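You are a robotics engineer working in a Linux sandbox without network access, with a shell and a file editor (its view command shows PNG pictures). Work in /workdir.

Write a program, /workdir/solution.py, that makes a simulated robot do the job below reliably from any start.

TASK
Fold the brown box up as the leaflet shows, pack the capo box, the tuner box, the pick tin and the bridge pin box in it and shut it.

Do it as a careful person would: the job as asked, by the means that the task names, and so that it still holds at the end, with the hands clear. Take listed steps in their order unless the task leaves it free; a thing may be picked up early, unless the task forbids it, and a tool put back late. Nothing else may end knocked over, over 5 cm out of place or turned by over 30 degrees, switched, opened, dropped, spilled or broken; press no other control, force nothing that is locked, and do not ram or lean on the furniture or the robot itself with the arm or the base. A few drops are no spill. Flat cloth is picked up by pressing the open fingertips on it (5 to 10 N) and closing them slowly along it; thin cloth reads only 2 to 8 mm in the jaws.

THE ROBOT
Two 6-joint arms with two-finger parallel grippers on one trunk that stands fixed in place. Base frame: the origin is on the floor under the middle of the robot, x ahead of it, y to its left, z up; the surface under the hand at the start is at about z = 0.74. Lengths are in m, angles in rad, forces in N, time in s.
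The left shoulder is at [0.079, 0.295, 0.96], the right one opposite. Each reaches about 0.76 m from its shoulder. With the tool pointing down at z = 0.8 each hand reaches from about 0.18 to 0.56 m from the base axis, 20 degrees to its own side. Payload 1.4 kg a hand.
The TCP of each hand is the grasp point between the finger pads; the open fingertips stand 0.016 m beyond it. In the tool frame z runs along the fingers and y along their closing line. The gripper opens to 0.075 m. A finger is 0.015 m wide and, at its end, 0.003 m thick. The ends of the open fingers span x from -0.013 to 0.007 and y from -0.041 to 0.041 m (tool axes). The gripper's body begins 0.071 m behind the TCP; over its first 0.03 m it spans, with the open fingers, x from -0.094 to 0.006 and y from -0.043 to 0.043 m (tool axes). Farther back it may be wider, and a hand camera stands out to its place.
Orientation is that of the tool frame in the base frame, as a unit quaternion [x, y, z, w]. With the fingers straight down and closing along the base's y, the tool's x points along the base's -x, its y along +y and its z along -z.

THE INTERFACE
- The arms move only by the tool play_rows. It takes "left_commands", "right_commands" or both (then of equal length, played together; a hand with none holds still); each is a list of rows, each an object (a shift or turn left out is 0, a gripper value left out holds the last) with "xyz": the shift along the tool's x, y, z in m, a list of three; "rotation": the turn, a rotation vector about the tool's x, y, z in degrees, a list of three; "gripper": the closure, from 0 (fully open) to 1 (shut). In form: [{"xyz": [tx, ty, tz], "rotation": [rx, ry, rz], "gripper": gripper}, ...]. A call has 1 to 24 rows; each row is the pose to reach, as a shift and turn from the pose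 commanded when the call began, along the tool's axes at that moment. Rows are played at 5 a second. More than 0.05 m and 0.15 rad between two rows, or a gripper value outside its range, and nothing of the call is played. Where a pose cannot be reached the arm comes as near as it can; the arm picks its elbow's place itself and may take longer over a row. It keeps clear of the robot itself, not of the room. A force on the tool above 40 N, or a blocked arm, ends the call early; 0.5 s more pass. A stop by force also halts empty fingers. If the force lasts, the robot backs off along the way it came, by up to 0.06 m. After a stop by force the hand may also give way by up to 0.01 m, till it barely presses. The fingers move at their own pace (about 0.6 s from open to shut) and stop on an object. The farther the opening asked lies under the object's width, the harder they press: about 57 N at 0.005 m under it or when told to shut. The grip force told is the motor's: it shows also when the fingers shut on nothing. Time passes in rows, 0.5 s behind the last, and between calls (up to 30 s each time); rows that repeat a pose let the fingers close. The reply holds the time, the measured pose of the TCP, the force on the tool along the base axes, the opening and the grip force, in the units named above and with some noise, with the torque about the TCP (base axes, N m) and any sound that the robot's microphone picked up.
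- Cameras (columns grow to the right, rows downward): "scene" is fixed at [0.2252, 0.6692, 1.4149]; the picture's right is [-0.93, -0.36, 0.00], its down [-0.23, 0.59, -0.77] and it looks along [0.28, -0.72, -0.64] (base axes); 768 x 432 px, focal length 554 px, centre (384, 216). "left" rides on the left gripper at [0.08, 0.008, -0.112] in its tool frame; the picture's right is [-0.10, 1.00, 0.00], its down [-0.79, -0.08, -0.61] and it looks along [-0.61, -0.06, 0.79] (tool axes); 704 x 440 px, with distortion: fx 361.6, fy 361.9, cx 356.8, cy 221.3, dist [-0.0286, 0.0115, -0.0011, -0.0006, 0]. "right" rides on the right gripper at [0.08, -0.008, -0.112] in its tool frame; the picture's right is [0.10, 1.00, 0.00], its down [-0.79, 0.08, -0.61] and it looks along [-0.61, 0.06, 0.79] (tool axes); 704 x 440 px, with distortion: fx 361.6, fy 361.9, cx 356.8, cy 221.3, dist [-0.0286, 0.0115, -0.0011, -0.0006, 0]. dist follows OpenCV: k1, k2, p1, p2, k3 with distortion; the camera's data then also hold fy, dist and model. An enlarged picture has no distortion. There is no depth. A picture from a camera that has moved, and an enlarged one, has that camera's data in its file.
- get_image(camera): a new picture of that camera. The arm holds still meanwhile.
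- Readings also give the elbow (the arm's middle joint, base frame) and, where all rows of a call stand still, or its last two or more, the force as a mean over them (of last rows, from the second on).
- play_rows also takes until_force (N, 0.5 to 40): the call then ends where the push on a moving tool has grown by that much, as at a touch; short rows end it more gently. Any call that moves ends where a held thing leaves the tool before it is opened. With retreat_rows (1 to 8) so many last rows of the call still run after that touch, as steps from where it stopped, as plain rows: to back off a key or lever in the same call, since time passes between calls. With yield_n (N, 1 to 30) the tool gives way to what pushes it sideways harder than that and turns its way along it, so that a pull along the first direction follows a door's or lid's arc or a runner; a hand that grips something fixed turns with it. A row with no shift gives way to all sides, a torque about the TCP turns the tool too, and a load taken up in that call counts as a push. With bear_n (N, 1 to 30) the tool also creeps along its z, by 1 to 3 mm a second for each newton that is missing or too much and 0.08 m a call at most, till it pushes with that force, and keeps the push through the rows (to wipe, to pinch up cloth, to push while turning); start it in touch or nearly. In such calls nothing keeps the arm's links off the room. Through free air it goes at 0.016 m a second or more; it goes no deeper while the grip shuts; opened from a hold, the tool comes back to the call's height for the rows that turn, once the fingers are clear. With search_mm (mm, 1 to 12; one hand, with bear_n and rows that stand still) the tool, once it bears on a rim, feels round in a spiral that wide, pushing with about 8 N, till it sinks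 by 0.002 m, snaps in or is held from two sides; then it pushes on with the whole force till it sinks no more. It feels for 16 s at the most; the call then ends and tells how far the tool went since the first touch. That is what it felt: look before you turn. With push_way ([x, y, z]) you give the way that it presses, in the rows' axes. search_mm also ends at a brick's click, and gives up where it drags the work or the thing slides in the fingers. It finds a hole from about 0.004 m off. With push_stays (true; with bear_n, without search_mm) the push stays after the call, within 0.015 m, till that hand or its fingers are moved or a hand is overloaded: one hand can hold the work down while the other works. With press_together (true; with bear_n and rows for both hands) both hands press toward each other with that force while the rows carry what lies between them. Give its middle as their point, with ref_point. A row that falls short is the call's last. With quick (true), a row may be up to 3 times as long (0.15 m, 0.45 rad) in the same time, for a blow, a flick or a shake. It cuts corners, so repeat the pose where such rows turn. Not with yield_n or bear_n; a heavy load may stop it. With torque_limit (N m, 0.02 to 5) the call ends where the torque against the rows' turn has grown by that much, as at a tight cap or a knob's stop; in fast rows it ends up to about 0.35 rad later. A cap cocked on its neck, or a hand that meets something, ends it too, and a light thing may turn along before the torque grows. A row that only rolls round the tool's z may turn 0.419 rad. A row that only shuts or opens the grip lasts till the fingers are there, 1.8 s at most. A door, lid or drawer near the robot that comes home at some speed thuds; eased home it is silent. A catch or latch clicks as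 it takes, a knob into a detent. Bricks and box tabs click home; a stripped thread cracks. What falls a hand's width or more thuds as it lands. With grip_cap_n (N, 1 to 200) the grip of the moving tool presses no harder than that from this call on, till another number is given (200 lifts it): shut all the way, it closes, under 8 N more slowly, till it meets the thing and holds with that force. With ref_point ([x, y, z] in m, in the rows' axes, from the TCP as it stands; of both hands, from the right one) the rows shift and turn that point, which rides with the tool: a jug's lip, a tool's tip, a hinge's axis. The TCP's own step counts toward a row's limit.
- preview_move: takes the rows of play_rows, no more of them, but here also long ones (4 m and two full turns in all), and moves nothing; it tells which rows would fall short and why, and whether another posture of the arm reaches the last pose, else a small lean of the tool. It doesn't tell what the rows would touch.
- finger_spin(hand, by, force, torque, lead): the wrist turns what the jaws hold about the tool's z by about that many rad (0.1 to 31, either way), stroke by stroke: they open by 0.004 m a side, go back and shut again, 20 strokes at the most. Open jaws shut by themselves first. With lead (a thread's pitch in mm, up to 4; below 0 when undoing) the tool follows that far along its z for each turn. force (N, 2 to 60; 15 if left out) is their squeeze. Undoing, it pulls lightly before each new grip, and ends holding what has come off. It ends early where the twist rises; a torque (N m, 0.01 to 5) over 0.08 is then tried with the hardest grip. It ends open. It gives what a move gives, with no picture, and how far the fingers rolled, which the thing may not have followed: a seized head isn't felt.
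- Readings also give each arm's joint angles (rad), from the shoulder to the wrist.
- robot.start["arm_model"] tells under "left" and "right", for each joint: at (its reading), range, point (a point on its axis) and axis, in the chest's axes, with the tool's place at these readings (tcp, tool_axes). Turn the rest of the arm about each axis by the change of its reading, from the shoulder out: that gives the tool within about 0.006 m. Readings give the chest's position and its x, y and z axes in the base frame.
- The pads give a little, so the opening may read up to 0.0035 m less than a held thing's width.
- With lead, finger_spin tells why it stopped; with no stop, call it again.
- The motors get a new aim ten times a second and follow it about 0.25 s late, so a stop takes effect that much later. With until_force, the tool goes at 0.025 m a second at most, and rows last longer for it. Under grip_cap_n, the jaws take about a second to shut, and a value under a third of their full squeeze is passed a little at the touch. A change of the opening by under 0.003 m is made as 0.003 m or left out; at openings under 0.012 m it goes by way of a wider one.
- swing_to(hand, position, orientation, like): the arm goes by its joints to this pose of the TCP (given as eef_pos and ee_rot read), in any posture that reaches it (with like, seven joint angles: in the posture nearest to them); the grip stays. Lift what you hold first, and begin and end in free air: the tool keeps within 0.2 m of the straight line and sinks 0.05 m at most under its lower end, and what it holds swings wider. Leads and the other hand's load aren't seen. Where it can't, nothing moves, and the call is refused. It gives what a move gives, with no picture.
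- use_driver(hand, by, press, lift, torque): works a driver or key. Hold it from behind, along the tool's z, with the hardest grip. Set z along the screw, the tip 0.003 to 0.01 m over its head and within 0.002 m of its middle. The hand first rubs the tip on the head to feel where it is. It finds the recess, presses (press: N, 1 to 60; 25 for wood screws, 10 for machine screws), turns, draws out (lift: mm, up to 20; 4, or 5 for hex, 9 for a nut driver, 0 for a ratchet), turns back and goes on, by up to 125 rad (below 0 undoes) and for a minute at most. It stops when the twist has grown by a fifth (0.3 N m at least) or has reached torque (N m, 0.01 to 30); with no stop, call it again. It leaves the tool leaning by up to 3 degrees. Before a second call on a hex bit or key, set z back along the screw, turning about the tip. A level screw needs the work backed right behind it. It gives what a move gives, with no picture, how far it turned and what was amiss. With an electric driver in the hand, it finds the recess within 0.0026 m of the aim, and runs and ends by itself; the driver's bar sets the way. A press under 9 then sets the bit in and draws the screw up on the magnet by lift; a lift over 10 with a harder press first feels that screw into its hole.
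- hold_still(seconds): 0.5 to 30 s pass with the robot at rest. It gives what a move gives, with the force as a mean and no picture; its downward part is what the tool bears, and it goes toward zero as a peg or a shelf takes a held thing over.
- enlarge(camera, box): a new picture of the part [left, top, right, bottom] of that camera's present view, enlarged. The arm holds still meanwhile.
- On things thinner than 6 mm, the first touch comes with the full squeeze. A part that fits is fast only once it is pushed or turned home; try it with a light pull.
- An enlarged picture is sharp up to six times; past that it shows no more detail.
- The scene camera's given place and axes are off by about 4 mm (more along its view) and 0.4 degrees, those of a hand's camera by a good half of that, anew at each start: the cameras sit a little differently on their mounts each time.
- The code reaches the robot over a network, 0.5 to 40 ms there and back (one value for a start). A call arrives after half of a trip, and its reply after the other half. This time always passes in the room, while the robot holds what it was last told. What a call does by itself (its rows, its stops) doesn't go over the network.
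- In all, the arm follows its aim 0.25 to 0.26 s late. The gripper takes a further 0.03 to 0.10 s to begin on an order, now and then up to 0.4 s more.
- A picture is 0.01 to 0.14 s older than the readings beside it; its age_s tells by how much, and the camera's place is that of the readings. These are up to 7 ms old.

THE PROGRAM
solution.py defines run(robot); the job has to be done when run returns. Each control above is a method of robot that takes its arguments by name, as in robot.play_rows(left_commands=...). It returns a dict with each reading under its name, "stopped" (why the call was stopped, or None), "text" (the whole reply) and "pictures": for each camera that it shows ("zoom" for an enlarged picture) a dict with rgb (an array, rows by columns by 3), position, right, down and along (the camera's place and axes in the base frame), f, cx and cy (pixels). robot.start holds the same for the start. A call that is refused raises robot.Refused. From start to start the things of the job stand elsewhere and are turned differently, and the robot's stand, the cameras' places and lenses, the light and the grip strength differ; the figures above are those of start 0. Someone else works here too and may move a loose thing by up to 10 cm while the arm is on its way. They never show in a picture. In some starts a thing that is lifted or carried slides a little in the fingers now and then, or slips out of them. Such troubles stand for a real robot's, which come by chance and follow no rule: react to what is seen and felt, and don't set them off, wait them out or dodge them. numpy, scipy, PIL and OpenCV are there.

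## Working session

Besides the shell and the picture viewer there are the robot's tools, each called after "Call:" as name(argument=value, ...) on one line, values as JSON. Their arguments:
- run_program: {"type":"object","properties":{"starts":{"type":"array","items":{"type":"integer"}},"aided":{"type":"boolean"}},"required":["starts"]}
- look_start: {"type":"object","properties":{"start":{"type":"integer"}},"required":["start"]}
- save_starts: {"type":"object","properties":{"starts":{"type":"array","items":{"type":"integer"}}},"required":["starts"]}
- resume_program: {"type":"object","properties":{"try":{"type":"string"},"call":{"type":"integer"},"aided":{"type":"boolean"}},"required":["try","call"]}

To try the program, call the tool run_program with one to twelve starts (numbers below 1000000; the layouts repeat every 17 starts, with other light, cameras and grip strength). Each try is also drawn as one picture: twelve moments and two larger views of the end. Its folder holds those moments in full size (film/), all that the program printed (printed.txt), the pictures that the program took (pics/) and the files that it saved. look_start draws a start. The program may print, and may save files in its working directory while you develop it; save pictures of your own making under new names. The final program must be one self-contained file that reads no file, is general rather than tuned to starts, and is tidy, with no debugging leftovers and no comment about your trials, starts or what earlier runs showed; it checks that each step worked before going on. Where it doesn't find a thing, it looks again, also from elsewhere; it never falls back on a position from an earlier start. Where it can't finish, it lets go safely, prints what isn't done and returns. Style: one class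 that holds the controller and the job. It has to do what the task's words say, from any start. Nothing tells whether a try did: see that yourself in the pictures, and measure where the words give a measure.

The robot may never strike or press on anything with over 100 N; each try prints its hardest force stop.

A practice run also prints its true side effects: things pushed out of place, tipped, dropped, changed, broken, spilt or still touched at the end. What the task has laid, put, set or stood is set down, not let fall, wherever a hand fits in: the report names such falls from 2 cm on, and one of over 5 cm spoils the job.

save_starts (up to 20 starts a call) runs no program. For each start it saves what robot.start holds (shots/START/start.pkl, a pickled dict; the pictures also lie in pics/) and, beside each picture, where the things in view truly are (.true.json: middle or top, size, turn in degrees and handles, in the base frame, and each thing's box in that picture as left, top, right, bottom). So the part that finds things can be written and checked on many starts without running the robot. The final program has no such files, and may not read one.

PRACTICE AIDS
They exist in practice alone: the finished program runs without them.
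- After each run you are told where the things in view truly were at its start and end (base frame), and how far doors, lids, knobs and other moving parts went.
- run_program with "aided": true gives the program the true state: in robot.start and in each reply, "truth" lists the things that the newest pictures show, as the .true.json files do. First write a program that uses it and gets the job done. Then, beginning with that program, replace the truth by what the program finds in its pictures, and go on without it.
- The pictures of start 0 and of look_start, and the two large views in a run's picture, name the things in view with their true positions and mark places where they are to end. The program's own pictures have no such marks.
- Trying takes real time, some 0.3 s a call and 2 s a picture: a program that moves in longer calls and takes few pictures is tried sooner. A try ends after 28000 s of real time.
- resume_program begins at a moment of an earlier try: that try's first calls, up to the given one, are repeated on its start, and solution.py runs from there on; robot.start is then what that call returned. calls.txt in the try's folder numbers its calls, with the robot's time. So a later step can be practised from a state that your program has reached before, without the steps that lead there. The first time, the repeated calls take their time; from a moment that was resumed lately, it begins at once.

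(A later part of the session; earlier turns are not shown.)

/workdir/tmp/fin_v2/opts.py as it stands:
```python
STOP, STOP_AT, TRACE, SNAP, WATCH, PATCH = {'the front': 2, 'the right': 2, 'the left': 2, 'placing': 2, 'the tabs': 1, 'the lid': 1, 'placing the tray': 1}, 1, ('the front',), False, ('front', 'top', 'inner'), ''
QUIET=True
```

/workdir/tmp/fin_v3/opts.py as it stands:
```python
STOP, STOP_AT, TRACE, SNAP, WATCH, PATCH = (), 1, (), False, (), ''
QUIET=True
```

```bash
cd /workdir && wc -l fin/*.py && cat fin/1geo.py
```

```text
  498 fin/1geo.py
  113 fin/2poses.py
  883 fin/3class.py
  169 fin/9dev.py
    2 fin/opts.py
 1665 total
"""Folds the brown mailer box as its leaflet shows, packs the four small things into it and shuts it.

The arms are first calibrated on the flat blank. After every step both hand cameras look at the box,
and a model of its fifteen panels is fitted to the pictures; that tells where the box is and what is
left to do.

Box frame: u runs from the front wall to the lid, v to the left, z up from the table. Spots on the box
are given in mm, poses in m, folds in degrees. Moves are written for the left hand (s = 1) and are
mirrored for the right one (s = -1).
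"""
from contextlib import suppress

import cv2
import numpy as np
from scipy.ndimage import map_coordinates
from scipy.optimize import least_squares
from scipy.spatial.transform import Rotation

# ---------------------------------------------------------------------------------------- the robot
HAND = {1: "left", -1: "right"}
TABLE = 0.74
BODY = 0.166  # how far ahead the robot's body hangs over the table
TOUCH = TABLE + 0.0016  # where a fingertip seems to be that presses lightly on the blank
DOWN = np.diag([-1.0, 1.0, -1.0])
MIRROR = np.diag([1.0, -1.0, 1.0, 1.0])
LIMITS = np.array([(-2.583, 3.019), (-1.536, 2.059), (0.035, 3.054), (-1.536, 1.536), (0.035, 3.107), (-2.059, 2.059)])
# The soft joints: stiffness (N m/rad), friction and sag (a fixed part and a part per N m), play and flex (per N m).
GAIN = np.array([80.0, 80, 80, 10, 10, 10])
STICK = np.radians([(0.26, 0.33, 0.75, 0.57, 0.55, 0.62), (0, 0.09, 0, 0.3, 0.9, 0)])
SAG = np.radians([(0.05, 0.15, -0.08, -0.1, 0.05, 0.05), (0, -0.03, 0, 0, -0.4, 0)])
PLAY = np.radians([0.17, 0.06, 0.02, 0.05, 0.04, 0.03])
FLEX = np.radians([0, 0.1, 0.05, 0.5, 0.4, 0])
MASSES = ((1.47, (0, 0, 0.13)), (0.98, (0.12, 0, 0.05)), (0.47, (0.03, 0, -0.05)), (0.4, (0, 0, 0)), (0.7, (-0.04, 0, -0.09)))
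STRAIN = 0.112  # the farthest that a command may lie beyond the tool, lest the arm count as blocked
OPEN = 75
TIP = np.array([0.0005, 0, 0.015])
CORNER = np.array([0.006, 0, 0.015])
SLACK = (0, 0, 0)
# A finger from tip to root (mm): the tool's z, the x of its far edge, its thickness.
FINGER = np.array([(15, -5, 2.5), (-12, -29, 6), (-33, -52, 14), (-44, -72, 20), (-52, -94, 24), (-62, -94, 24)])
# Capsules round an arm (mm): link, both ends, radius, and whether it rides on the fingers.
SHELL = ((4, (3, 1, 12), (0, 12, -52), 8, 1), (4, (-3, 1, 12), (-88, 12, -52), 8, 1), (4, (2, 12, -62), (-90, 12, -62), 14, 1),
         (4, (-44, -22, -80), (-44, 22, -80), 26, 0), (4, (-44, 0, -95), (-44, 0, -170), 32, 0),
         (4, (-44, 0, -123), (80, 0, -121), 9, 0), (4, (86, 0, -119), (88, 0, -122), 22, 0),
         (2, (-8, 0, 0), (9, 0, -60), 46, 0), (2, (6, 0, -50), (68, 0, -77), 37, 0), (1, (0, 0, 60), (250, 0, 62), 42, 0))
# Views for the calibration: the spot looked at (mm from the middle of the work place) and the hand's lean.
CALIBRATION = ((0, 20, 8, 8, 20), (40, 0, 45, 12, 0), (0, 0, 25, 10, -45), (-40, 30, 5, 30, 0), (-20, 20, 15, 35, 85),
               (40, 20, 6, 12, 115), (0, 0, 32, -3, 85), (60, 30, 38, 20, 45))

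# ------------------------------------------------------------------------------------------ the box
HALF = 1.4  # half the card's thickness; the creases lie at that depth
# Panel: its parent, a point and the axis of their crease, its outline on the flat blank (left half, or left one of a pair).
PANELS = {
    "floor": (None, None, None, [(-69.1, 0), (-69.1, 86.5), (69, 86.5), (69, 0)]),
    "front": ("floor", (-69.1, 0), (0, 1), [(-69.1, 0), (-69.1, 86.6), (-114.1, 86.6), (-114.1, 0)]),
    "top": ("front", (-114.1, 0), (0, 1), [(-114.1, 0), (-114.1, 82.6), (-120.9, 82.6), (-120.9, 0)]),
    "inner": ("top", (-120.9, 0), (0, 1), [(-120.9, 0), (-120.9, 82.6), (-162.3, 79.7), (-162.3, 64.5), (-165.2, 63),
                                           (-165.2, 31), (-162.3, 29), (-162.3, 0)]),
    "back": ("floor", (69, 0), (0, -1), [(69, 0), (69, 85.2), (114, 85.2), (114, 0)]),
    "lid": ("back", (114, 0), (0, -1), [(114, 0), (114, 81.8), (240, 81.8), (240, 0)]),
    "tuck": ("lid", (240, 0), (0, -1), [(240, 0), (240, 76.1), (276, 63.8), (276, 0)]),
    "side": ("floor", (0, 86.5), (1, 0), [(-65.7, 86.5), (-65.7, 130), (65.7, 130), (65.7, 86.5)]),
    "fear": ("side", (-65.7, 0), (0, 1), [(-65.7, 88.7), (-123.3, 88.7), (-123.3, 118.2), (-103.5, 128.1), (-65.7, 128.1)]),
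    "bear": ("side", (65.7, 0), (0, -1), [(65.7, 88.7), (117.1, 88.7), (117.1, 118.2), (97.3, 128.1), (65.7, 128.1)]),
    "wing": ("lid", (0, 81.8), (1, 0), [(119.7, 81.8), (121.4, 87.5), (126, 94.1), (134.3, 101.9), (145.7, 109.7),
                                        (159.2, 116.9), (219.2, 116.9), (233, 81.8)]),
}
PARTS = [(name, s) for name, panel in PANELS.items() for s in ((1, -1) if panel[3][0][1] else (0,))]
CREASES = PARTS[1:]
ROLLING = 0.405  # the least x of the box that leaves a hand room before its front wall
# Least and greatest x, y and yaw at which the arms work best on the flat blank, and on the tray's lid.
STATIONS = (((0.39, -0.04, -4), (0.405, 0.04, 4)), ((0.376, -0.03, -1), (0.384, 0.03, 1)))
# Thing: its size, the direction of its hue against the mat's (degrees) and the least strength of that hue, its row in the box.
ROWS = FORE, AFT = -26, 23
THINGS = {"capo box": ((72, 36, 18), 0, 0.32, FORE), "tuner box": ((62, 40, 18), 115, 0.28, AFT),
          "pick tin": ((55, 40, 16), 287, 0.5, AFT), "bridge pin box": ((50, 36, 16), 217, 0.2, FORE)}


# ----------------------------------------------------------------------------------------- geometry
def turn(vector):
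    return cv2.Rodrigues(np.array(vector, float))[0]


def rot(axis, deg):
    return turn(np.radians(deg) * np.eye(3)["xyz".index(axis)])


def rotvec(r):
    return Rotation.from_matrix(r).as_rotvec()


def pose(p=(0, 0, 0), r=np.eye(3)):
    t = np.eye(4)
    t[:3, :3], t[:3, 3] = r, p
    return t


def inv(t):
    return pose(-t[:3, :3].T @ t[:3, 3], t[:3, :3].T)


def carry(t, points):
    return np.asarray(points, float) @ t[:3, :3].T + t[:3, 3]


def nudged(t, step):
    return t @ pose(step[:3], turn(step[3:6]))


def between(a, b):
    """Shift and turn from one pose to another, along the first one's axes."""
    d = inv(a) @ b
    return np.r_[d[:3, 3], rotvec(d[:3, :3])]


def blend(a, b, share):
    return nudged(a, share * between(a, b))


def lying(x, y, yaw):
    return pose((x, y, TABLE), rot("z", yaw))


def place_of(t):
    return np.array([t[0, 3], t[1, 3], np.degrees(np.arctan2(t[1, 0], t[0, 0]))])


def mirrored(s, t):
    return MIRROR @ t @ MIRROR if s < 0 else t


def lean(side=0, front=0, spin=0):
    """Axes of a left hand that leans to its own side and to the front; spin 90 turns its camera to its own side."""
    return rot("y", -front) @ rot("x", -side) @ rot("z", -spin) @ DOWN


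def at(spot, axes, point=TIP):
    """The tool pose with these axes that puts a point of the tool on a spot (mm)."""
    return pose(np.array(spot) / 1000 - axes @ point, axes)


def moved(t, u=0, v=0, z=0):
    return pose(np.array([u, v, z]) / 1000) @ t


def drawn_back(t, mm):
    return t @ pose((0, 0, -mm / 1000))


def viewing(spot, axes, mm):
    """The tool pose with these axes whose camera sees a spot from that far, clear of the fingers."""
    return at(spot, axes, (0.08, 0.008, -0.112) + rot("y", -22)[:, 2] * mm / 1000)


def to(goal=None, push=None, gap=None):
    """A way point: pose, push (N, then N m) and opening (mm); what is left out stays as it was."""
    return goal, push, gap


def links(s, q):
    """Frames of upper arm, forearm, wrist, palm and tool for an arm's six joint angles."""
    d = np.degrees(q)
    upper = pose((0.06, 0.3 * s, 0.96), rot("z", -s * d[0])) @ pose((0.02, 0, 0), rot("y", d[1]))
    fore = upper @ pose((0, 0, 0.264), rot("y", d[2] - 90))
    wrist = fore @ pose((0.245, 0, 0.06), rot("y", d[3] - 90))
    palm = wrist @ pose((0, 0, -0.074), rot("x", s * (d[4] - 90)))
    return upper, fore, wrist, palm, palm @ pose(r=rot("z", s * d[5])) @ pose((-0.044, 0, -0.1663), DOWN)


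def corrected(s, q, errors):
    """The tool's pose for joint angles, given the errors of the joints and of the shoulder's place."""
    return pose(errors[12:]) @ links(s, q + errors[:6])[-1]


def joints_for(s, t):
    """Joint angles for a tool pose, and their least margin (rad) to a limit; below 0 it is out of reach."""
    w = carry(t, (-0.044, 0, -0.1663)) - (0.06, 0.3 * s, 0.96)
    bearing = np.arctan2(w[1], w[0])
    m = rot("z", -np.degrees(bearing)) @ t[:3, :3] @ DOWN
    pitch, yaw, roll = np.arctan2(m[0, 2], m[2, 2]), -np.arcsin(np.clip(m[1, 2], -1, 1)), np.arctan2(m[1, 0], m[1, 1])
    x, z = np.hypot(w[0], w[1]) - 0.02 + 0.074 * np.sin(pitch), w[2] + 0.074 * np.cos(pitch)
    a, b, span = 0.264, np.hypot(0.245, 0.06), np.hypot(x, z)
    bend = np.arccos(np.clip((span ** 2 - a * a - b * b) / (2 * a * b), -1, 1))
    shoulder = np.arctan2(x, z) - np.arctan2(b * np.sin(bend), a + b * np.cos(bend))
    elbow = bend + np.arctan2(0.06, 0.245)
    q = np.array([-s * bearing, shoulder, elbow, pitch + np.pi - shoulder - elbow, np.pi / 2 + s * yaw, s * roll])
    return q, min((q - LIMITS[:, 0]).min(), (LIMITS[:, 1] - q).min(), 5 * (a + b - 0.012 - span))


def within(s, q):
    """The tool pose at these joint angles, cut to what the arm can take."""
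    return links(s, np.clip(q, LIMITS[:, 0] + (0.01, 0.01, 0.55, 0.01, 0.05, 0.01), LIMITS[:, 1] - 0.01))[-1]


def torques(s, q, push=np.zeros(6)):
    """Joint torques of the arm's own weight, and those that make a force and moment at the fingertips."""
    frames = upper, fore, wrist, palm, tool = links(s, q)
    points = np.array([(0.06, 0.3 * s, 0.96), upper[:3, 3], fore[:3, 3], wrist[:3, 3], palm[:3, 3], palm[:3, 3]])
    axes = np.array([(0, 0, -s), upper[:3, 1], upper[:3, 1], upper[:3, 1], s * palm[:3, 0], s * palm[:3, 2]])
    weight = np.zeros(6)
    for i, (frame, (mass, middle)) in enumerate(zip(frames, MASSES)):
        arm = carry(frame, middle) - points
        weight[:i + 2] -= 9.81 * mass * (axes[:, 0] * arm[:, 1] - axes[:, 1] * arm[:, 0])[:i + 2]
    return weight, np.cross(axes, carry(tool, TIP) - points) @ push[:3] + axes @ push[3:]


def finger_points(gap, which=(1, -1)):
    """Points along the fingers' edges, in the tool frame."""
    z = np.r_[np.arange(15, -33, -1.0), np.arange(-33, -63, -3.0)]
    far, thick = (np.interp(-z, -FINGER[:, 0], FINGER[:, k]) for k in (1, 2))
    return np.vstack([np.column_stack([x + 0 * z, side * (gap / 2 + depth), z])
                      for side in which for x in (6, far, (6 + far) / 2) for depth in (0 * z, thick)]) / 1000


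def hand_points(gap):
    """Points on the fingers, the gripper's body and the camera."""
    body = [(x, y, -75) for x in range(-94, 7, 20) for y in (-43, 0, 43)]
    camera = [(x, y, -112 + z) for x in (30, 65, 105) for y in (-22, 22) for z in (-20, 8)]
    return np.vstack([finger_points(gap)[::4], np.array(body + camera) / 1000])


def shell(s, q, gap):
    """Ends and radii of the capsules round an arm."""
    frames = links(s, q)
    parts = [(carry(frames[link], (np.array([a, b]) + (0, rides * gap / 2, 0)) * (1, side, 1) / 1000), radius / 1000)
             for link, a, b, radius, rides in SHELL for side in (1, -1)[:1 + rides]]
    return np.array([part[0] for part in parts]), np.array([part[1] for part in parts])


def folded(name, folds):
    """Carries the flat blank's points of a (left) panel to their place at these folds."""
    parent, point, axis, _ = PANELS[name]
    if parent is None:
        return np.eye(4)
    p, r = np.array([*point, HALF]) / 1000, turn(np.radians(folds.get(name, 0)) * np.array([*axis, 0]))
    return folded(parent, folds) @ pose(p - r @ p, r)


def outline(name):
    points = np.array(PANELS[name][3], float)
    return points if points[0, 1] else np.vstack([points[1:-1], points[-2:0:-1] * (1, -1)])


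def inside(polygon, points):
    a, b, x, y = polygon, np.roll(polygon, -1, 0), points[:, :1], points[:, 1:2]
    edge = a[:, 0] + (y - a[:, 1]) * (b[:, 0] - a[:, 0]) / (b[:, 1] - a[:, 1] + 1e-12)
    return (((a[:, 1] > y) != (b[:, 1] > y)) & (x < edge)).sum(1) % 2 == 1


def standoff(name, folds, points):
    """How far (mm) the nearest of these points stands off a panel's outer face."""
    local = carry(inv(folded(name, folds)), points) * 1000
    return -local[inside(outline(name), local), 2].max(initial=-99)


def against(name, folds, spot, axes, gap=0.0, finger=0, clear=0.0):
    """The tool pose with a fingertip over a spot of a panel, and that finger just touching the panel's outer face."""
    frame = folded(name, folds)
    t = frame @ at((*spot, 0), frame[:3, :3].T @ axes, TIP + (0, finger * (gap / 2 + 1) / 1000, 0))
    off = standoff(name, folds, carry(t, finger_points(gap, (finger,) if finger else (1, -1))))
    return moved(t, *frame[:3, 2] * (min(off, 0) - clear))


def inward(name, folds):
    """The way (box frame) in which a push folds a panel further."""
    return folded(name, folds)[:3, 2]


def panel_frames(box, folds):
    """Frames of all panels, from the box's pose and the angles of its creases."""
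    sides = {s: {name: angle for (name, side), angle in folds.items() if side in (0, s)} for s in (1, 0, -1)}
    return [box @ (MIRROR if s < 0 else np.eye(4)) @ folded(name, sides[s]) for name, s in PARTS]


def rim(name):
    """Points round a panel's edge (m) and the outward directions there."""
    corners, points, ways = outline(name), [], []
    for a, b in zip(corners, np.roll(corners, -1, 0)):
        length = np.linalg.norm(b - a)
        way = np.array([a[1] - b[1], b[0] - a[0]]) / length
        way *= -1 if inside(corners, ((a + b) / 2 + 0.2 * way)[None])[0] else 1
        for share in np.arange(2.5, length - 2, 4) / length:
            points.append((*(a + share * (b - a)), HALF))
            ways.append((*way, 0))
    return np.array(points) / 1000, np.array(ways)


OUTLINES = [outline(name) for name, _ in PARTS]
CORNERS = [np.column_stack([corners, np.full(len(corners), HALF)]) / 1000 for corners in OUTLINES]
RIMS = [rim(name) for name, _ in PARTS]


# ----------------------------------------------------------------------------------------- pictures
def camera_pose(picture):
    u, _, v = np.linalg.svd(np.column_stack([picture[axis] for axis in ("right", "down", "along")]))
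    return pose(picture["position"], u @ v)


def pixels(view, points):
    local = carry(inv(view["pose"]), points)
    return local[..., :2] / np.maximum(local[..., 2:], 0.01) * view["focal"] + view["centre"]


def rays(view, spots):
    return np.column_stack([(spots - view["centre"]) / view["focal"], np.ones(len(spots))]) @ view["pose"][:3, :3].T


def sample(image, spots):
    return map_coordinates(image, [spots[..., 1], spots[..., 0]], order=1)


def fill(mask, spots, value=1):
    cv2.fillPoly(mask, [np.round(np.clip(spots, -4000, 4000) * 8).astype(np.int32)], value, shift=3)


def hull(spots):
    return cv2.convexHull(spots.astype(np.float32))[:, 0]


def view_of(picture, where):
    """A picture without distortion, its colours told against the green mat's, and how like card each pixel is."""
    focal, centre = np.array([picture["f"], picture.get("fy") or picture["f"]]), np.array([picture["cx"], picture["cy"]])
    rgb = np.asarray(picture["rgb"], np.float32)
    if picture.get("dist") is not None:
        rgb = cv2.undistort(rgb, np.vstack([np.column_stack([np.diag(focal), centre]), (0, 0, 1)]), np.array(picture["dist"]))
    rgb = cv2.GaussianBlur(rgb, (0, 0), 0.8) + 4
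    hue, light = np.log(rgb[..., ::2] / rgb[..., 1:2]), rgb.mean(2)
    mat = (hue.mean(2) < -0.075) & (hue.mean(2) > -0.2) & (abs(hue[..., 0] + 0.08) < 0.13) & (light > 60)
    green = np.median(hue[mat], 0) if mat.sum() > 2000 else np.array([-0.1, -0.12])
    hue -= green
    depth = np.clip((hue - (0.24, -0.12)) @ (0.16, -0.26) / 0.093, 0, 1)
    off = np.linalg.norm(hue - (0.24, -0.12) - depth[..., None] * (0.16, -0.26), axis=2)
    card = np.clip((0.12 - off) / 0.05, -1, 1) * (light > 38)
    bare = (np.linalg.norm(hue, axis=2) < 0.1) & (light > 0.4 * np.median(light))
    other = cv2.morphologyEx(np.float32(~bare & (card < 0)), cv2.MORPH_OPEN, np.ones((5, 5)))
    return dict(pose=where, focal=focal, centre=centre, hue=hue, white=-green @ (1, 1j), light=light, card=np.float32(card), bare=np.float32(bare),
                other=other, free=np.ones_like(light))


def cluttered(views, points):
    """Which points may lie in something other than the box: one picture shows such a thing there, and none the bare mat."""
    bare, other = (np.any([sample(view[kind], pixels(view, points)) > 0.5 for view in views], 0) for kind in ("bare", "other"))
    return other & ~bare


def hits(frames, origin, ways):
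    """How far along each ray every panel is met."""
    found = np.full((len(frames), len(ways)), np.inf)
    for k, (frame, corners) in enumerate(zip(frames, OUTLINES)):
        start, way = carry(inv(frame), origin) * 1000, ways @ frame[:3, :3] * 1000
        far = (HALF - start[2]) / (way[:, 2] + 1e-9)
        met = (far > 0) & inside(corners + 0.4 * np.sign(corners - corners.mean(0)), start + far[:, None] * way)
        found[k, met] = far[met]
    return found


def covered(views, frames):
    """How well the panels' shadows in the pictures cover the card and nothing else."""
    corners, total = [carry(frame, points) for frame, points in zip(frames, CORNERS)], 0
    for view in views:
        card = view["card"][::2, ::2]
        mask = np.zeros(card.shape, np.uint8)
        for spots in np.split(pixels(view, np.vstack(corners)) / 2, np.cumsum([len(c) for c in corners])[:-1]):
            fill(mask, spots)
        total += cv2.sumElems(cv2.multiply(card, mask, dtype=cv2.CV_32F))[0]
    return total


def contour(view, frames, reach):
    """The model's outline in a picture: panel and place of each point, its normal, and where card ends near it (else nan)."""
    owner = np.concatenate([np.full(len(points), k) for k, (points, _) in enumerate(RIMS)])
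    local, ways = (np.vstack(part) for part in zip(*RIMS))
    axes, origins = np.array(frames)[owner, :3, :3], np.array(frames)[owner, :3, 3]

    def seen(points):
        return pixels(view, np.einsum("nij,nj->ni", axes, points) + origins)
    middle = seen(local)
    along = seen(local + np.cross(ways, (0, 0, 0.001))) - middle
    normal = along[:, ::-1] * (1, -1) / np.linalg.norm(along, axis=1)[:, None]
    normal *= np.sign(((seen(local + 0.001 * ways) - middle) * normal).sum(1))[:, None]
    local[:, 2] += np.sign(((seen(local + (0, 0, 0.001)) - middle) * normal).sum(1)) * HALF / 1000
    spots = seen(local)
    keep = np.all([sample(view["free"], spots + d * normal) > 0.99 for d in (-4, 0, 4)], 0)
    for d in (1.5, 4):
        keep &= np.isinf(hits(frames, view["pose"][:3, 3], rays(view, spots + d * normal)).min(0))
    owner, local, spots, normal = owner[keep], local[keep], spots[keep], normal[keep]
    steps = np.arange(-reach - 3, reach + 3.1, 0.5)
    line = spots[:, None] + steps[:, None] * normal[:, None]
    red, card, steps = sample(view["hue"][..., 0], line), sample(view["card"], line), steps[6:-6]
    drop = (red[:, 4:-8] - red[:, 8:-4]) * (card[:, :-12] > -0.5) * (card[:, 12:] < 0)
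    best = np.argmax(drop * np.exp(-0.5 * (steps / reach) ** 2), 1)
    near = np.maximum(drop, 0) ** 2 * (abs(steps - steps[best, None]) < 1.6)
    shift = np.where(near.max(1, initial=0) > 0.07 ** 2, near @ steps / (near.sum(1) + 1e-9), np.nan)
    return owner, local, normal, spots + shift[:, None] * normal


def misses(view, frames, marks):
    """How far (pixels) the model's outline points lie off the edges that were found for them."""
    owner, local, normal, found = marks
    frames = np.array(frames)[owner]
    return ((pixels(view, np.einsum("nij,nj->ni", frames[:, :3, :3], local) + frames[:, :3, 3]) - found) * normal).sum(1)


def fitted(model, start, spread, reaches):
    """Fits the numbers of a model (they give views and panel frames) to the edges.

    Gives the numbers, their inverse covariance in units of the spread, and each panel's share of outline found."""
    x = np.zeros(len(start))
    for reach in reaches:
        views, frames = model(start + x * spread)
        marks = [contour(view, frames, reach) for view in views]

        def errors(numbers):
            views, frames = model(start + numbers * spread)
            return np.concatenate([misses(view, frames, mark) for view, mark in zip(views, marks)])
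        error = errors(x)
        found = np.isfinite(error)
        slope = np.column_stack([errors(x + 0.01 * e) - error for e in np.eye(len(x))])[found] / 0.01
        error, step = error[found], np.zeros(len(x))
        for _ in range(6):
            weight = 1 / (max(0.6, reach / 5) ** 2 + (error + slope @ step) ** 2) / 2
            sureness = (slope.T * weight) @ slope + np.eye(len(x))
            step = -np.linalg.solve(sureness, slope.T @ (weight * error) + x)
        x += step
    owner, good = np.concatenate([mark[0] for mark in marks]), abs(np.nan_to_num(errors(x), nan=9)) < 1.5
    return start + x * spread, sureness, [np.bincount(owner, share, len(PARTS)) for share in (good, None)]


def find_blank(view):
    """Where the flat blank lies by one picture: x, y, yaw, and the share of it that is seen to match."""
    cell, best = 0.004, (0.4, 0, 0, -1)
    x, y = np.meshgrid(np.arange(-0.15, 1.0, cell), np.arange(-0.65, 0.65, cell), indexing="ij")
    table = sample(view["card"], pixels(view, np.dstack([x, y, np.full_like(x, TABLE + 0.003)])))
    for yaw in np.arange(-44, 45, 2):
        shape = np.zeros((161, 161), np.uint8)
        for frame, corners in zip(panel_frames(lying(0, 0, yaw), {}), CORNERS):
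            fill(shape, carry(frame, corners)[:, 1::-1] / cell + 80)
        score = cv2.matchTemplate(table, 2 * shape.astype(np.float32) - cv2.dilate(shape, np.ones((13, 13))), cv2.TM_CCORR)
        i, j = np.unravel_index(score.argmax(), score.shape)
        if score[i, j] / shape.sum() > best[3]:
            best = (x[i + 80, 0], y[0, j + 80], yaw, score[i, j] / shape.sum())
    return best


def searched(score, start, steps, ranges):
    """The numbers that score best: each is tried over its range, if it has one, and in ever finer steps."""
    best, top = np.array(start, float), score(start)
    for fineness in (1, 1, 0.4, 0.4, 0.15):
        for k, step in enumerate(steps):
            for values in (ranges[k] * (fineness == 1), best[k] + fineness * step * np.array([-2, -1, 1, 2] if step else [])):
                for value in values:
                    trial = np.r_[best[:k], value, best[k + 1:]]
                    gain = score(trial) - top
                    if gain > 0:
                        best, top = trial, top + gain
    return best


def block(place, size):
    return carry(place, [np.multiply(size, (x, y, z)) / 1000 for x in (-0.5, 0.5) for y in (-0.5, 0.5) for z in (0, 1)])


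def patches(view, name):
    """Outlines of the patches in a thing's colour: as it is, and as glare fades it toward white."""
    _, shade, strength, _ = THINGS[name]
    hue, way = view["hue"] @ (1, 1j), np.exp(1j * np.radians(shade))
    colour, white = hue / way, view["white"]
    pure = (colour.real > strength) & (abs(colour.imag) < 0.36 * colour.real)
    faded = (hue - white) * abs(2 * strength * way - white) / (2 * strength * way - white)
    faded = (faded.real > -0.05) & (abs(faded.imag) < 0.06 + 0.25 * faded.real) & (abs(hue) > 0.11)
    for mask in (pure, pure | faded):
        mask = np.uint8(mask & (view["light"] > 12) & (view["free"] > 0))
        mask = cv2.morphologyEx(cv2.morphologyEx(mask, cv2.MORPH_CLOSE, np.ones((3, 3))), cv2.MORPH_OPEN, np.ones((3, 3)))
        for patch in cv2.findContours(mask, cv2.RETR_EXTERNAL, cv2.CHAIN_APPROX_SIMPLE)[0]:
            x, y, width, height = cv2.boundingRect(patch)
            if pure[y:y + height, x:x + width].mean() > 0.05:
                yield hull(patch[:, 0])


def find_thing(view, name):
    """The patch of a picture that is most like a thing: its misfit (mm), its pose, and its size as it lies."""
    length, width, height = THINGS[name][0]
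    ways = np.array([(np.cos(a), np.sin(a)) for a in np.linspace(0, 2 * np.pi, 32, endpoint=False)]).T
    eye, best = view["pose"][:3, 3], (np.inf, None, None)
    for spots in patches(view, name):
        ray = rays(view, (spots.min(0) + spots.max(0))[None] / 2)[0]
        far = (TABLE + 0.01 - eye[2]) / ray[2]
        middle, mm = eye + far * ray, 1000 * far / view["focal"][0]
        if not (far > 0 and 0.1 < middle[0] < 0.8 and abs(middle[1]) < 0.6 and 400 < cv2.contourArea(spots) * mm ** 2 < 6000):
            continue
        for size, doubt in (((length, width, height), 0), ((length, height, width), 0.6)):
            def errors(x):
                over = (spots @ ways).max(0) - (pixels(view, block(lying(*x), size)) @ ways).max(0)
                return (over - np.clip(over.mean(), -1, 2)) * mm
            for yaw in (0, 60, 120):
                fit = least_squares(errors, (*middle[:2], yaw), x_scale=(0.001, 0.001, 2), method="lm", max_nfev=60)
                best = min(best, (doubt + np.sqrt(np.mean(fit.fun ** 2)), lying(*fit.x), size), key=lambda match: match[0])
    return best
```

```bash
cd /workdir && cat fin/2poses.py && cat fin/opts.py && cat tools/build.sh && cat tools/ed.py
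```

```text
# -------------------------------------------------------------- the left hand's poses on the box (mm)
def on_floor(z, v=22):
    """A fingertip on the floor."""
    return at((0, v, z), lean(31, 10))


def on_blank_edge(tilt, out=0, up=0):
    """A pad on the edge of the flat blank, which is tipped up about the far side's crease."""
    v, z = (216.5 + out) * rot("z", tilt)[:2, 0]
    return at((-20, v - 86.5, z + up), lean(6 - tilt / 4, 3 + 0.4 * tilt), CORNER + (0, OPEN / 2000, 0))


def on_side(angle, force):
    """The outer finger under a side wall, folding it."""
    gap, folds = np.interp(angle, (30, 70, 109, 135), (24, 14, 14, 20)), {"side": angle}
    t = against("side", folds, (0, 118), lean(np.interp(angle, (15, 90, 140, 160), (52, 35, 30, 22)), 12), gap, 1)
    return to(moved(t, z=max(0, 6 - 1000 * carry(t, TIP + (0, gap / 2000, 0))[2])), force * inward("side", folds), gap)


def on_ear(name, angle, force=0, clear=0, up=0):
    """The shut fingers on an ear of the upright side wall."""
    folds = {"side": 86, name: angle}
    u, leaning, spins = (105, (8, 19), (0, 50, 60)) if name == "bear" else (-105, (6, 10), (105, 75, 60))
    t = against(name, folds, (u, 112), lean(*leaning, np.interp(angle, (0, 90, 150), spins)), clear=clear)
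    return to(moved(t, z=up), force * inward(name, folds), 0)


def beside_wall(angle, force=0, clear=0, up=0):
    """The shut fingers on the outside of the upright side wall."""
    t = against("side", {"side": angle}, (0, 112), lean(8, 15), clear=clear)
    return to(moved(t, z=up), force * inward("side", {"side": angle}), 0)


def side_grip(u=40, tilt=0):
    """Jaws across the upright side wall; tilt tips the box up about that wall's foot."""
    return folded("side", {"side": 89 - tilt}) @ at((u, 108.5, HALF), rot("x", -90) @ lean(0, 21))


def inner_grip(front=0, top=0, inner=0):
    return folded("inner", {"front": front, "top": top, "inner": inner}) @ at((-142, 46, HALF), rot("y", -90) @ lean(22, 0, 90))


def profile(front, top, inner, high, low):
    """Outer points (u, z): that high on the front wall, its top's two corners, that far along the inner wall."""
    folds = {"front": front, "top": top, "inner": inner}
    spots = (("front", -69.1 - high), ("front", -114.1), ("top", -120.9), ("inner", -120.9 - low))
    return np.array([1000 * carry(folded(name, folds), (u / 1000, 0, 0))[::2] for name, u in spots])


def jaws(point, tilt, gap, push=SLACK):
    """Jaws across the front wall, the rear fingertip at a point (u, z)."""
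    return to(at((point[0], 42, point[1]), rot("y", -tilt) @ lean(18, 0, 90), TIP + (0, gap / 2000, 0)), push, gap)


def raising(front, force=0, clear=0):
    """The shut fingers under the front wall."""
    points, (across, along) = profile(front, 2, 57, 36, 0), rot("z", 27).T[:2, :2]
    tip = points[0] + across * (((points[:3] - points[0]) @ across - (2.5, 3.5, 4)).min() - clear)
    return jaws(tip + max(0, 8 - tip[1]) * along / along[1], 27, 0, force * rot("y", -min(35, 90 - front))[:, 0])


def rolling(front, top, inner, tilt, loose, push=SLACK, clear=0):
    """One finger before the front wall and one on the inner wall."""
    points, total = profile(front, top, inner, 0, 30), front + top + inner
    across, wall, face = (rot("z", angle)[:2, 0] for angle in (tilt, 90 - front, 90 - total))
    tip = points[3] - face * (clear + 2.5 * max(0, np.sin(np.radians(total - tilt))))
    return jaws(tip, tilt, max(0, (tip - points[0]) @ wall / (across @ wall) + loose), push)


def on_top(z, force=0, v=50):
    """The shut fingers over the top of the rolled front wall."""
    return to(at((-63, v, z), lean(22, 3)), (0.1 * force, -0.15 * force, -force), 0)


def front_grip():
    return at((-65.7, 55, 22), lean(30, -2, 90))


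def lid_grip(name, folds, spot, side=42, off=0):
    """Jaws across the lid or one of its flaps, coming from the side."""
    return folded(name, folds) @ at((*spot, HALF + off), rot("y", 90) @ lean(side, 0, 90))


def under_lid(back, lid, force=0):
    """The lower finger under the lid's wing, raising the back wall."""
    folds, share = {"back": back, "lid": lid}, np.clip((back + lid - 15) / 70, 0, 1)
    axes = blend(pose(r=lean(52, 18)), pose(r=lean(42, 0, 90)), share)[:3, :3]
    return to(against("wing", folds, (165 + 23 * share, 100), axes, 32, 1), force * inward("wing", folds), 32)


def behind_lid(back, lid, clear=0):
    """The upper finger behind the lid; the farther back that leans, the more the pose spares the arm's reach."""
    front, gap = (np.interp(back, (38, 63), ends) for ends in ((15, 0), (20, OPEN)))
    return to(against("lid", {"back": back, "lid": lid}, (178, 24), lean(57, front, 15), gap, -1, clear), gap=gap)


def straddling(back, lid):
    """Open jaws with one finger behind the back wall and the other on the lid."""
    folds, points = {"back": back, "lid": lid}, finger_points(OPEN, (-1,))
    poses = [against("back", folds, (105, 32), lean(57, 0, spin), OPEN, 1) for spin in range(0, 90, 2)]
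    return poses[max(0, np.argmax([standoff("lid", folds, carry(t, points)) < 0 for t in poses]) - 1)]


def shoehorn(u, z):
    """The shut fingers as a wall for the tuck's edge to slide down on; it overhangs while the tuck still points at it."""
    side, front = (np.interp(u, (-86, -72, -56), angles) for angles in ((42, 36, 25), (-20, -10, 10)))
    return at((u, -22, z), lean(side, front, 90))


def on_lid(lid, clear=0):
    return against("lid", {"back": 90, "lid": lid}, (226, 0), lean(22, 20, 90), clear=clear)
STOP, STOP_AT, TRACE, SNAP, WATCH, PATCH = {'shutting': 2, 'the tuck anew': 1, 'placing the full': 2}, 1, ('shutting',), False, ('back', 'lid', 'tuck'), ''
QUIET=True
#!/bin/sh
# build.sh [dev]: the final program, or with the development wrapper
cd /workdir; cat fin/1geo.py fin/2poses.py fin/3class.py > solution.py
for f in "$@"; do cat fin/$f.py >> solution.py; done
python3 -m py_compile solution.py
import re
class Ed:
    def __init__(s,p): s.p='/workdir/fin/'+p; s.t=open(s.p).read()
    def sub(s,a,b,n=1):
        assert s.t.count(a)>=1,a
        assert n!=1 or s.t.count(a)==1,('many',a)
        s.t=s.t.replace(a,b); s.save()
    def method(s,name,new):
        m=re.search(r'    def %s\(self.*?(?=\n    def |\n    # ---|\n\n\ndef )'%name,s.t,re.S); assert m,name
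        s.t=s.t[:m.start()]+new.rstrip('\n')+('\n' if new else '')+s.t[m.end()+(0 if new else 1):]; s.save()
    def func(s,name,new):
        m=re.search(r'\ndef %s\(.*?(?=\n\n\n|\Z)'%name,s.t,re.S); assert m,name
        s.t=s.t[:m.start()]+('\n'+new.strip('\n') if new else '')+s.t[m.end()+(0 if new else 2):]
        s.t=s.t.rstrip('\n')+'\n'; s.save()
    def before(s,name,new):
        s.sub('    def %s(self'%name,new.rstrip('\n')+'\n\n    def %s(self'%name)
    def save(s): open(s.p,'w').write(s.t)
G,P,C,D=Ed('1geo.py'),Ed('2poses.py'),Ed('3class.py'),Ed('9dev.py')
def opts(STOP=(),AT=1,TRACE=(),SNAP=False,WATCH=(),PATCH=''):
    open('/workdir/fin/opts.py','w').write('STOP, STOP_AT, TRACE, SNAP, WATCH, PATCH = %r, %r, %r, %r, %r, %r\n'%(STOP,AT,TRACE,SNAP,WATCH,PATCH))
def build():
    import os; os.system('sh /workdir/tools/build.sh 9dev')
```

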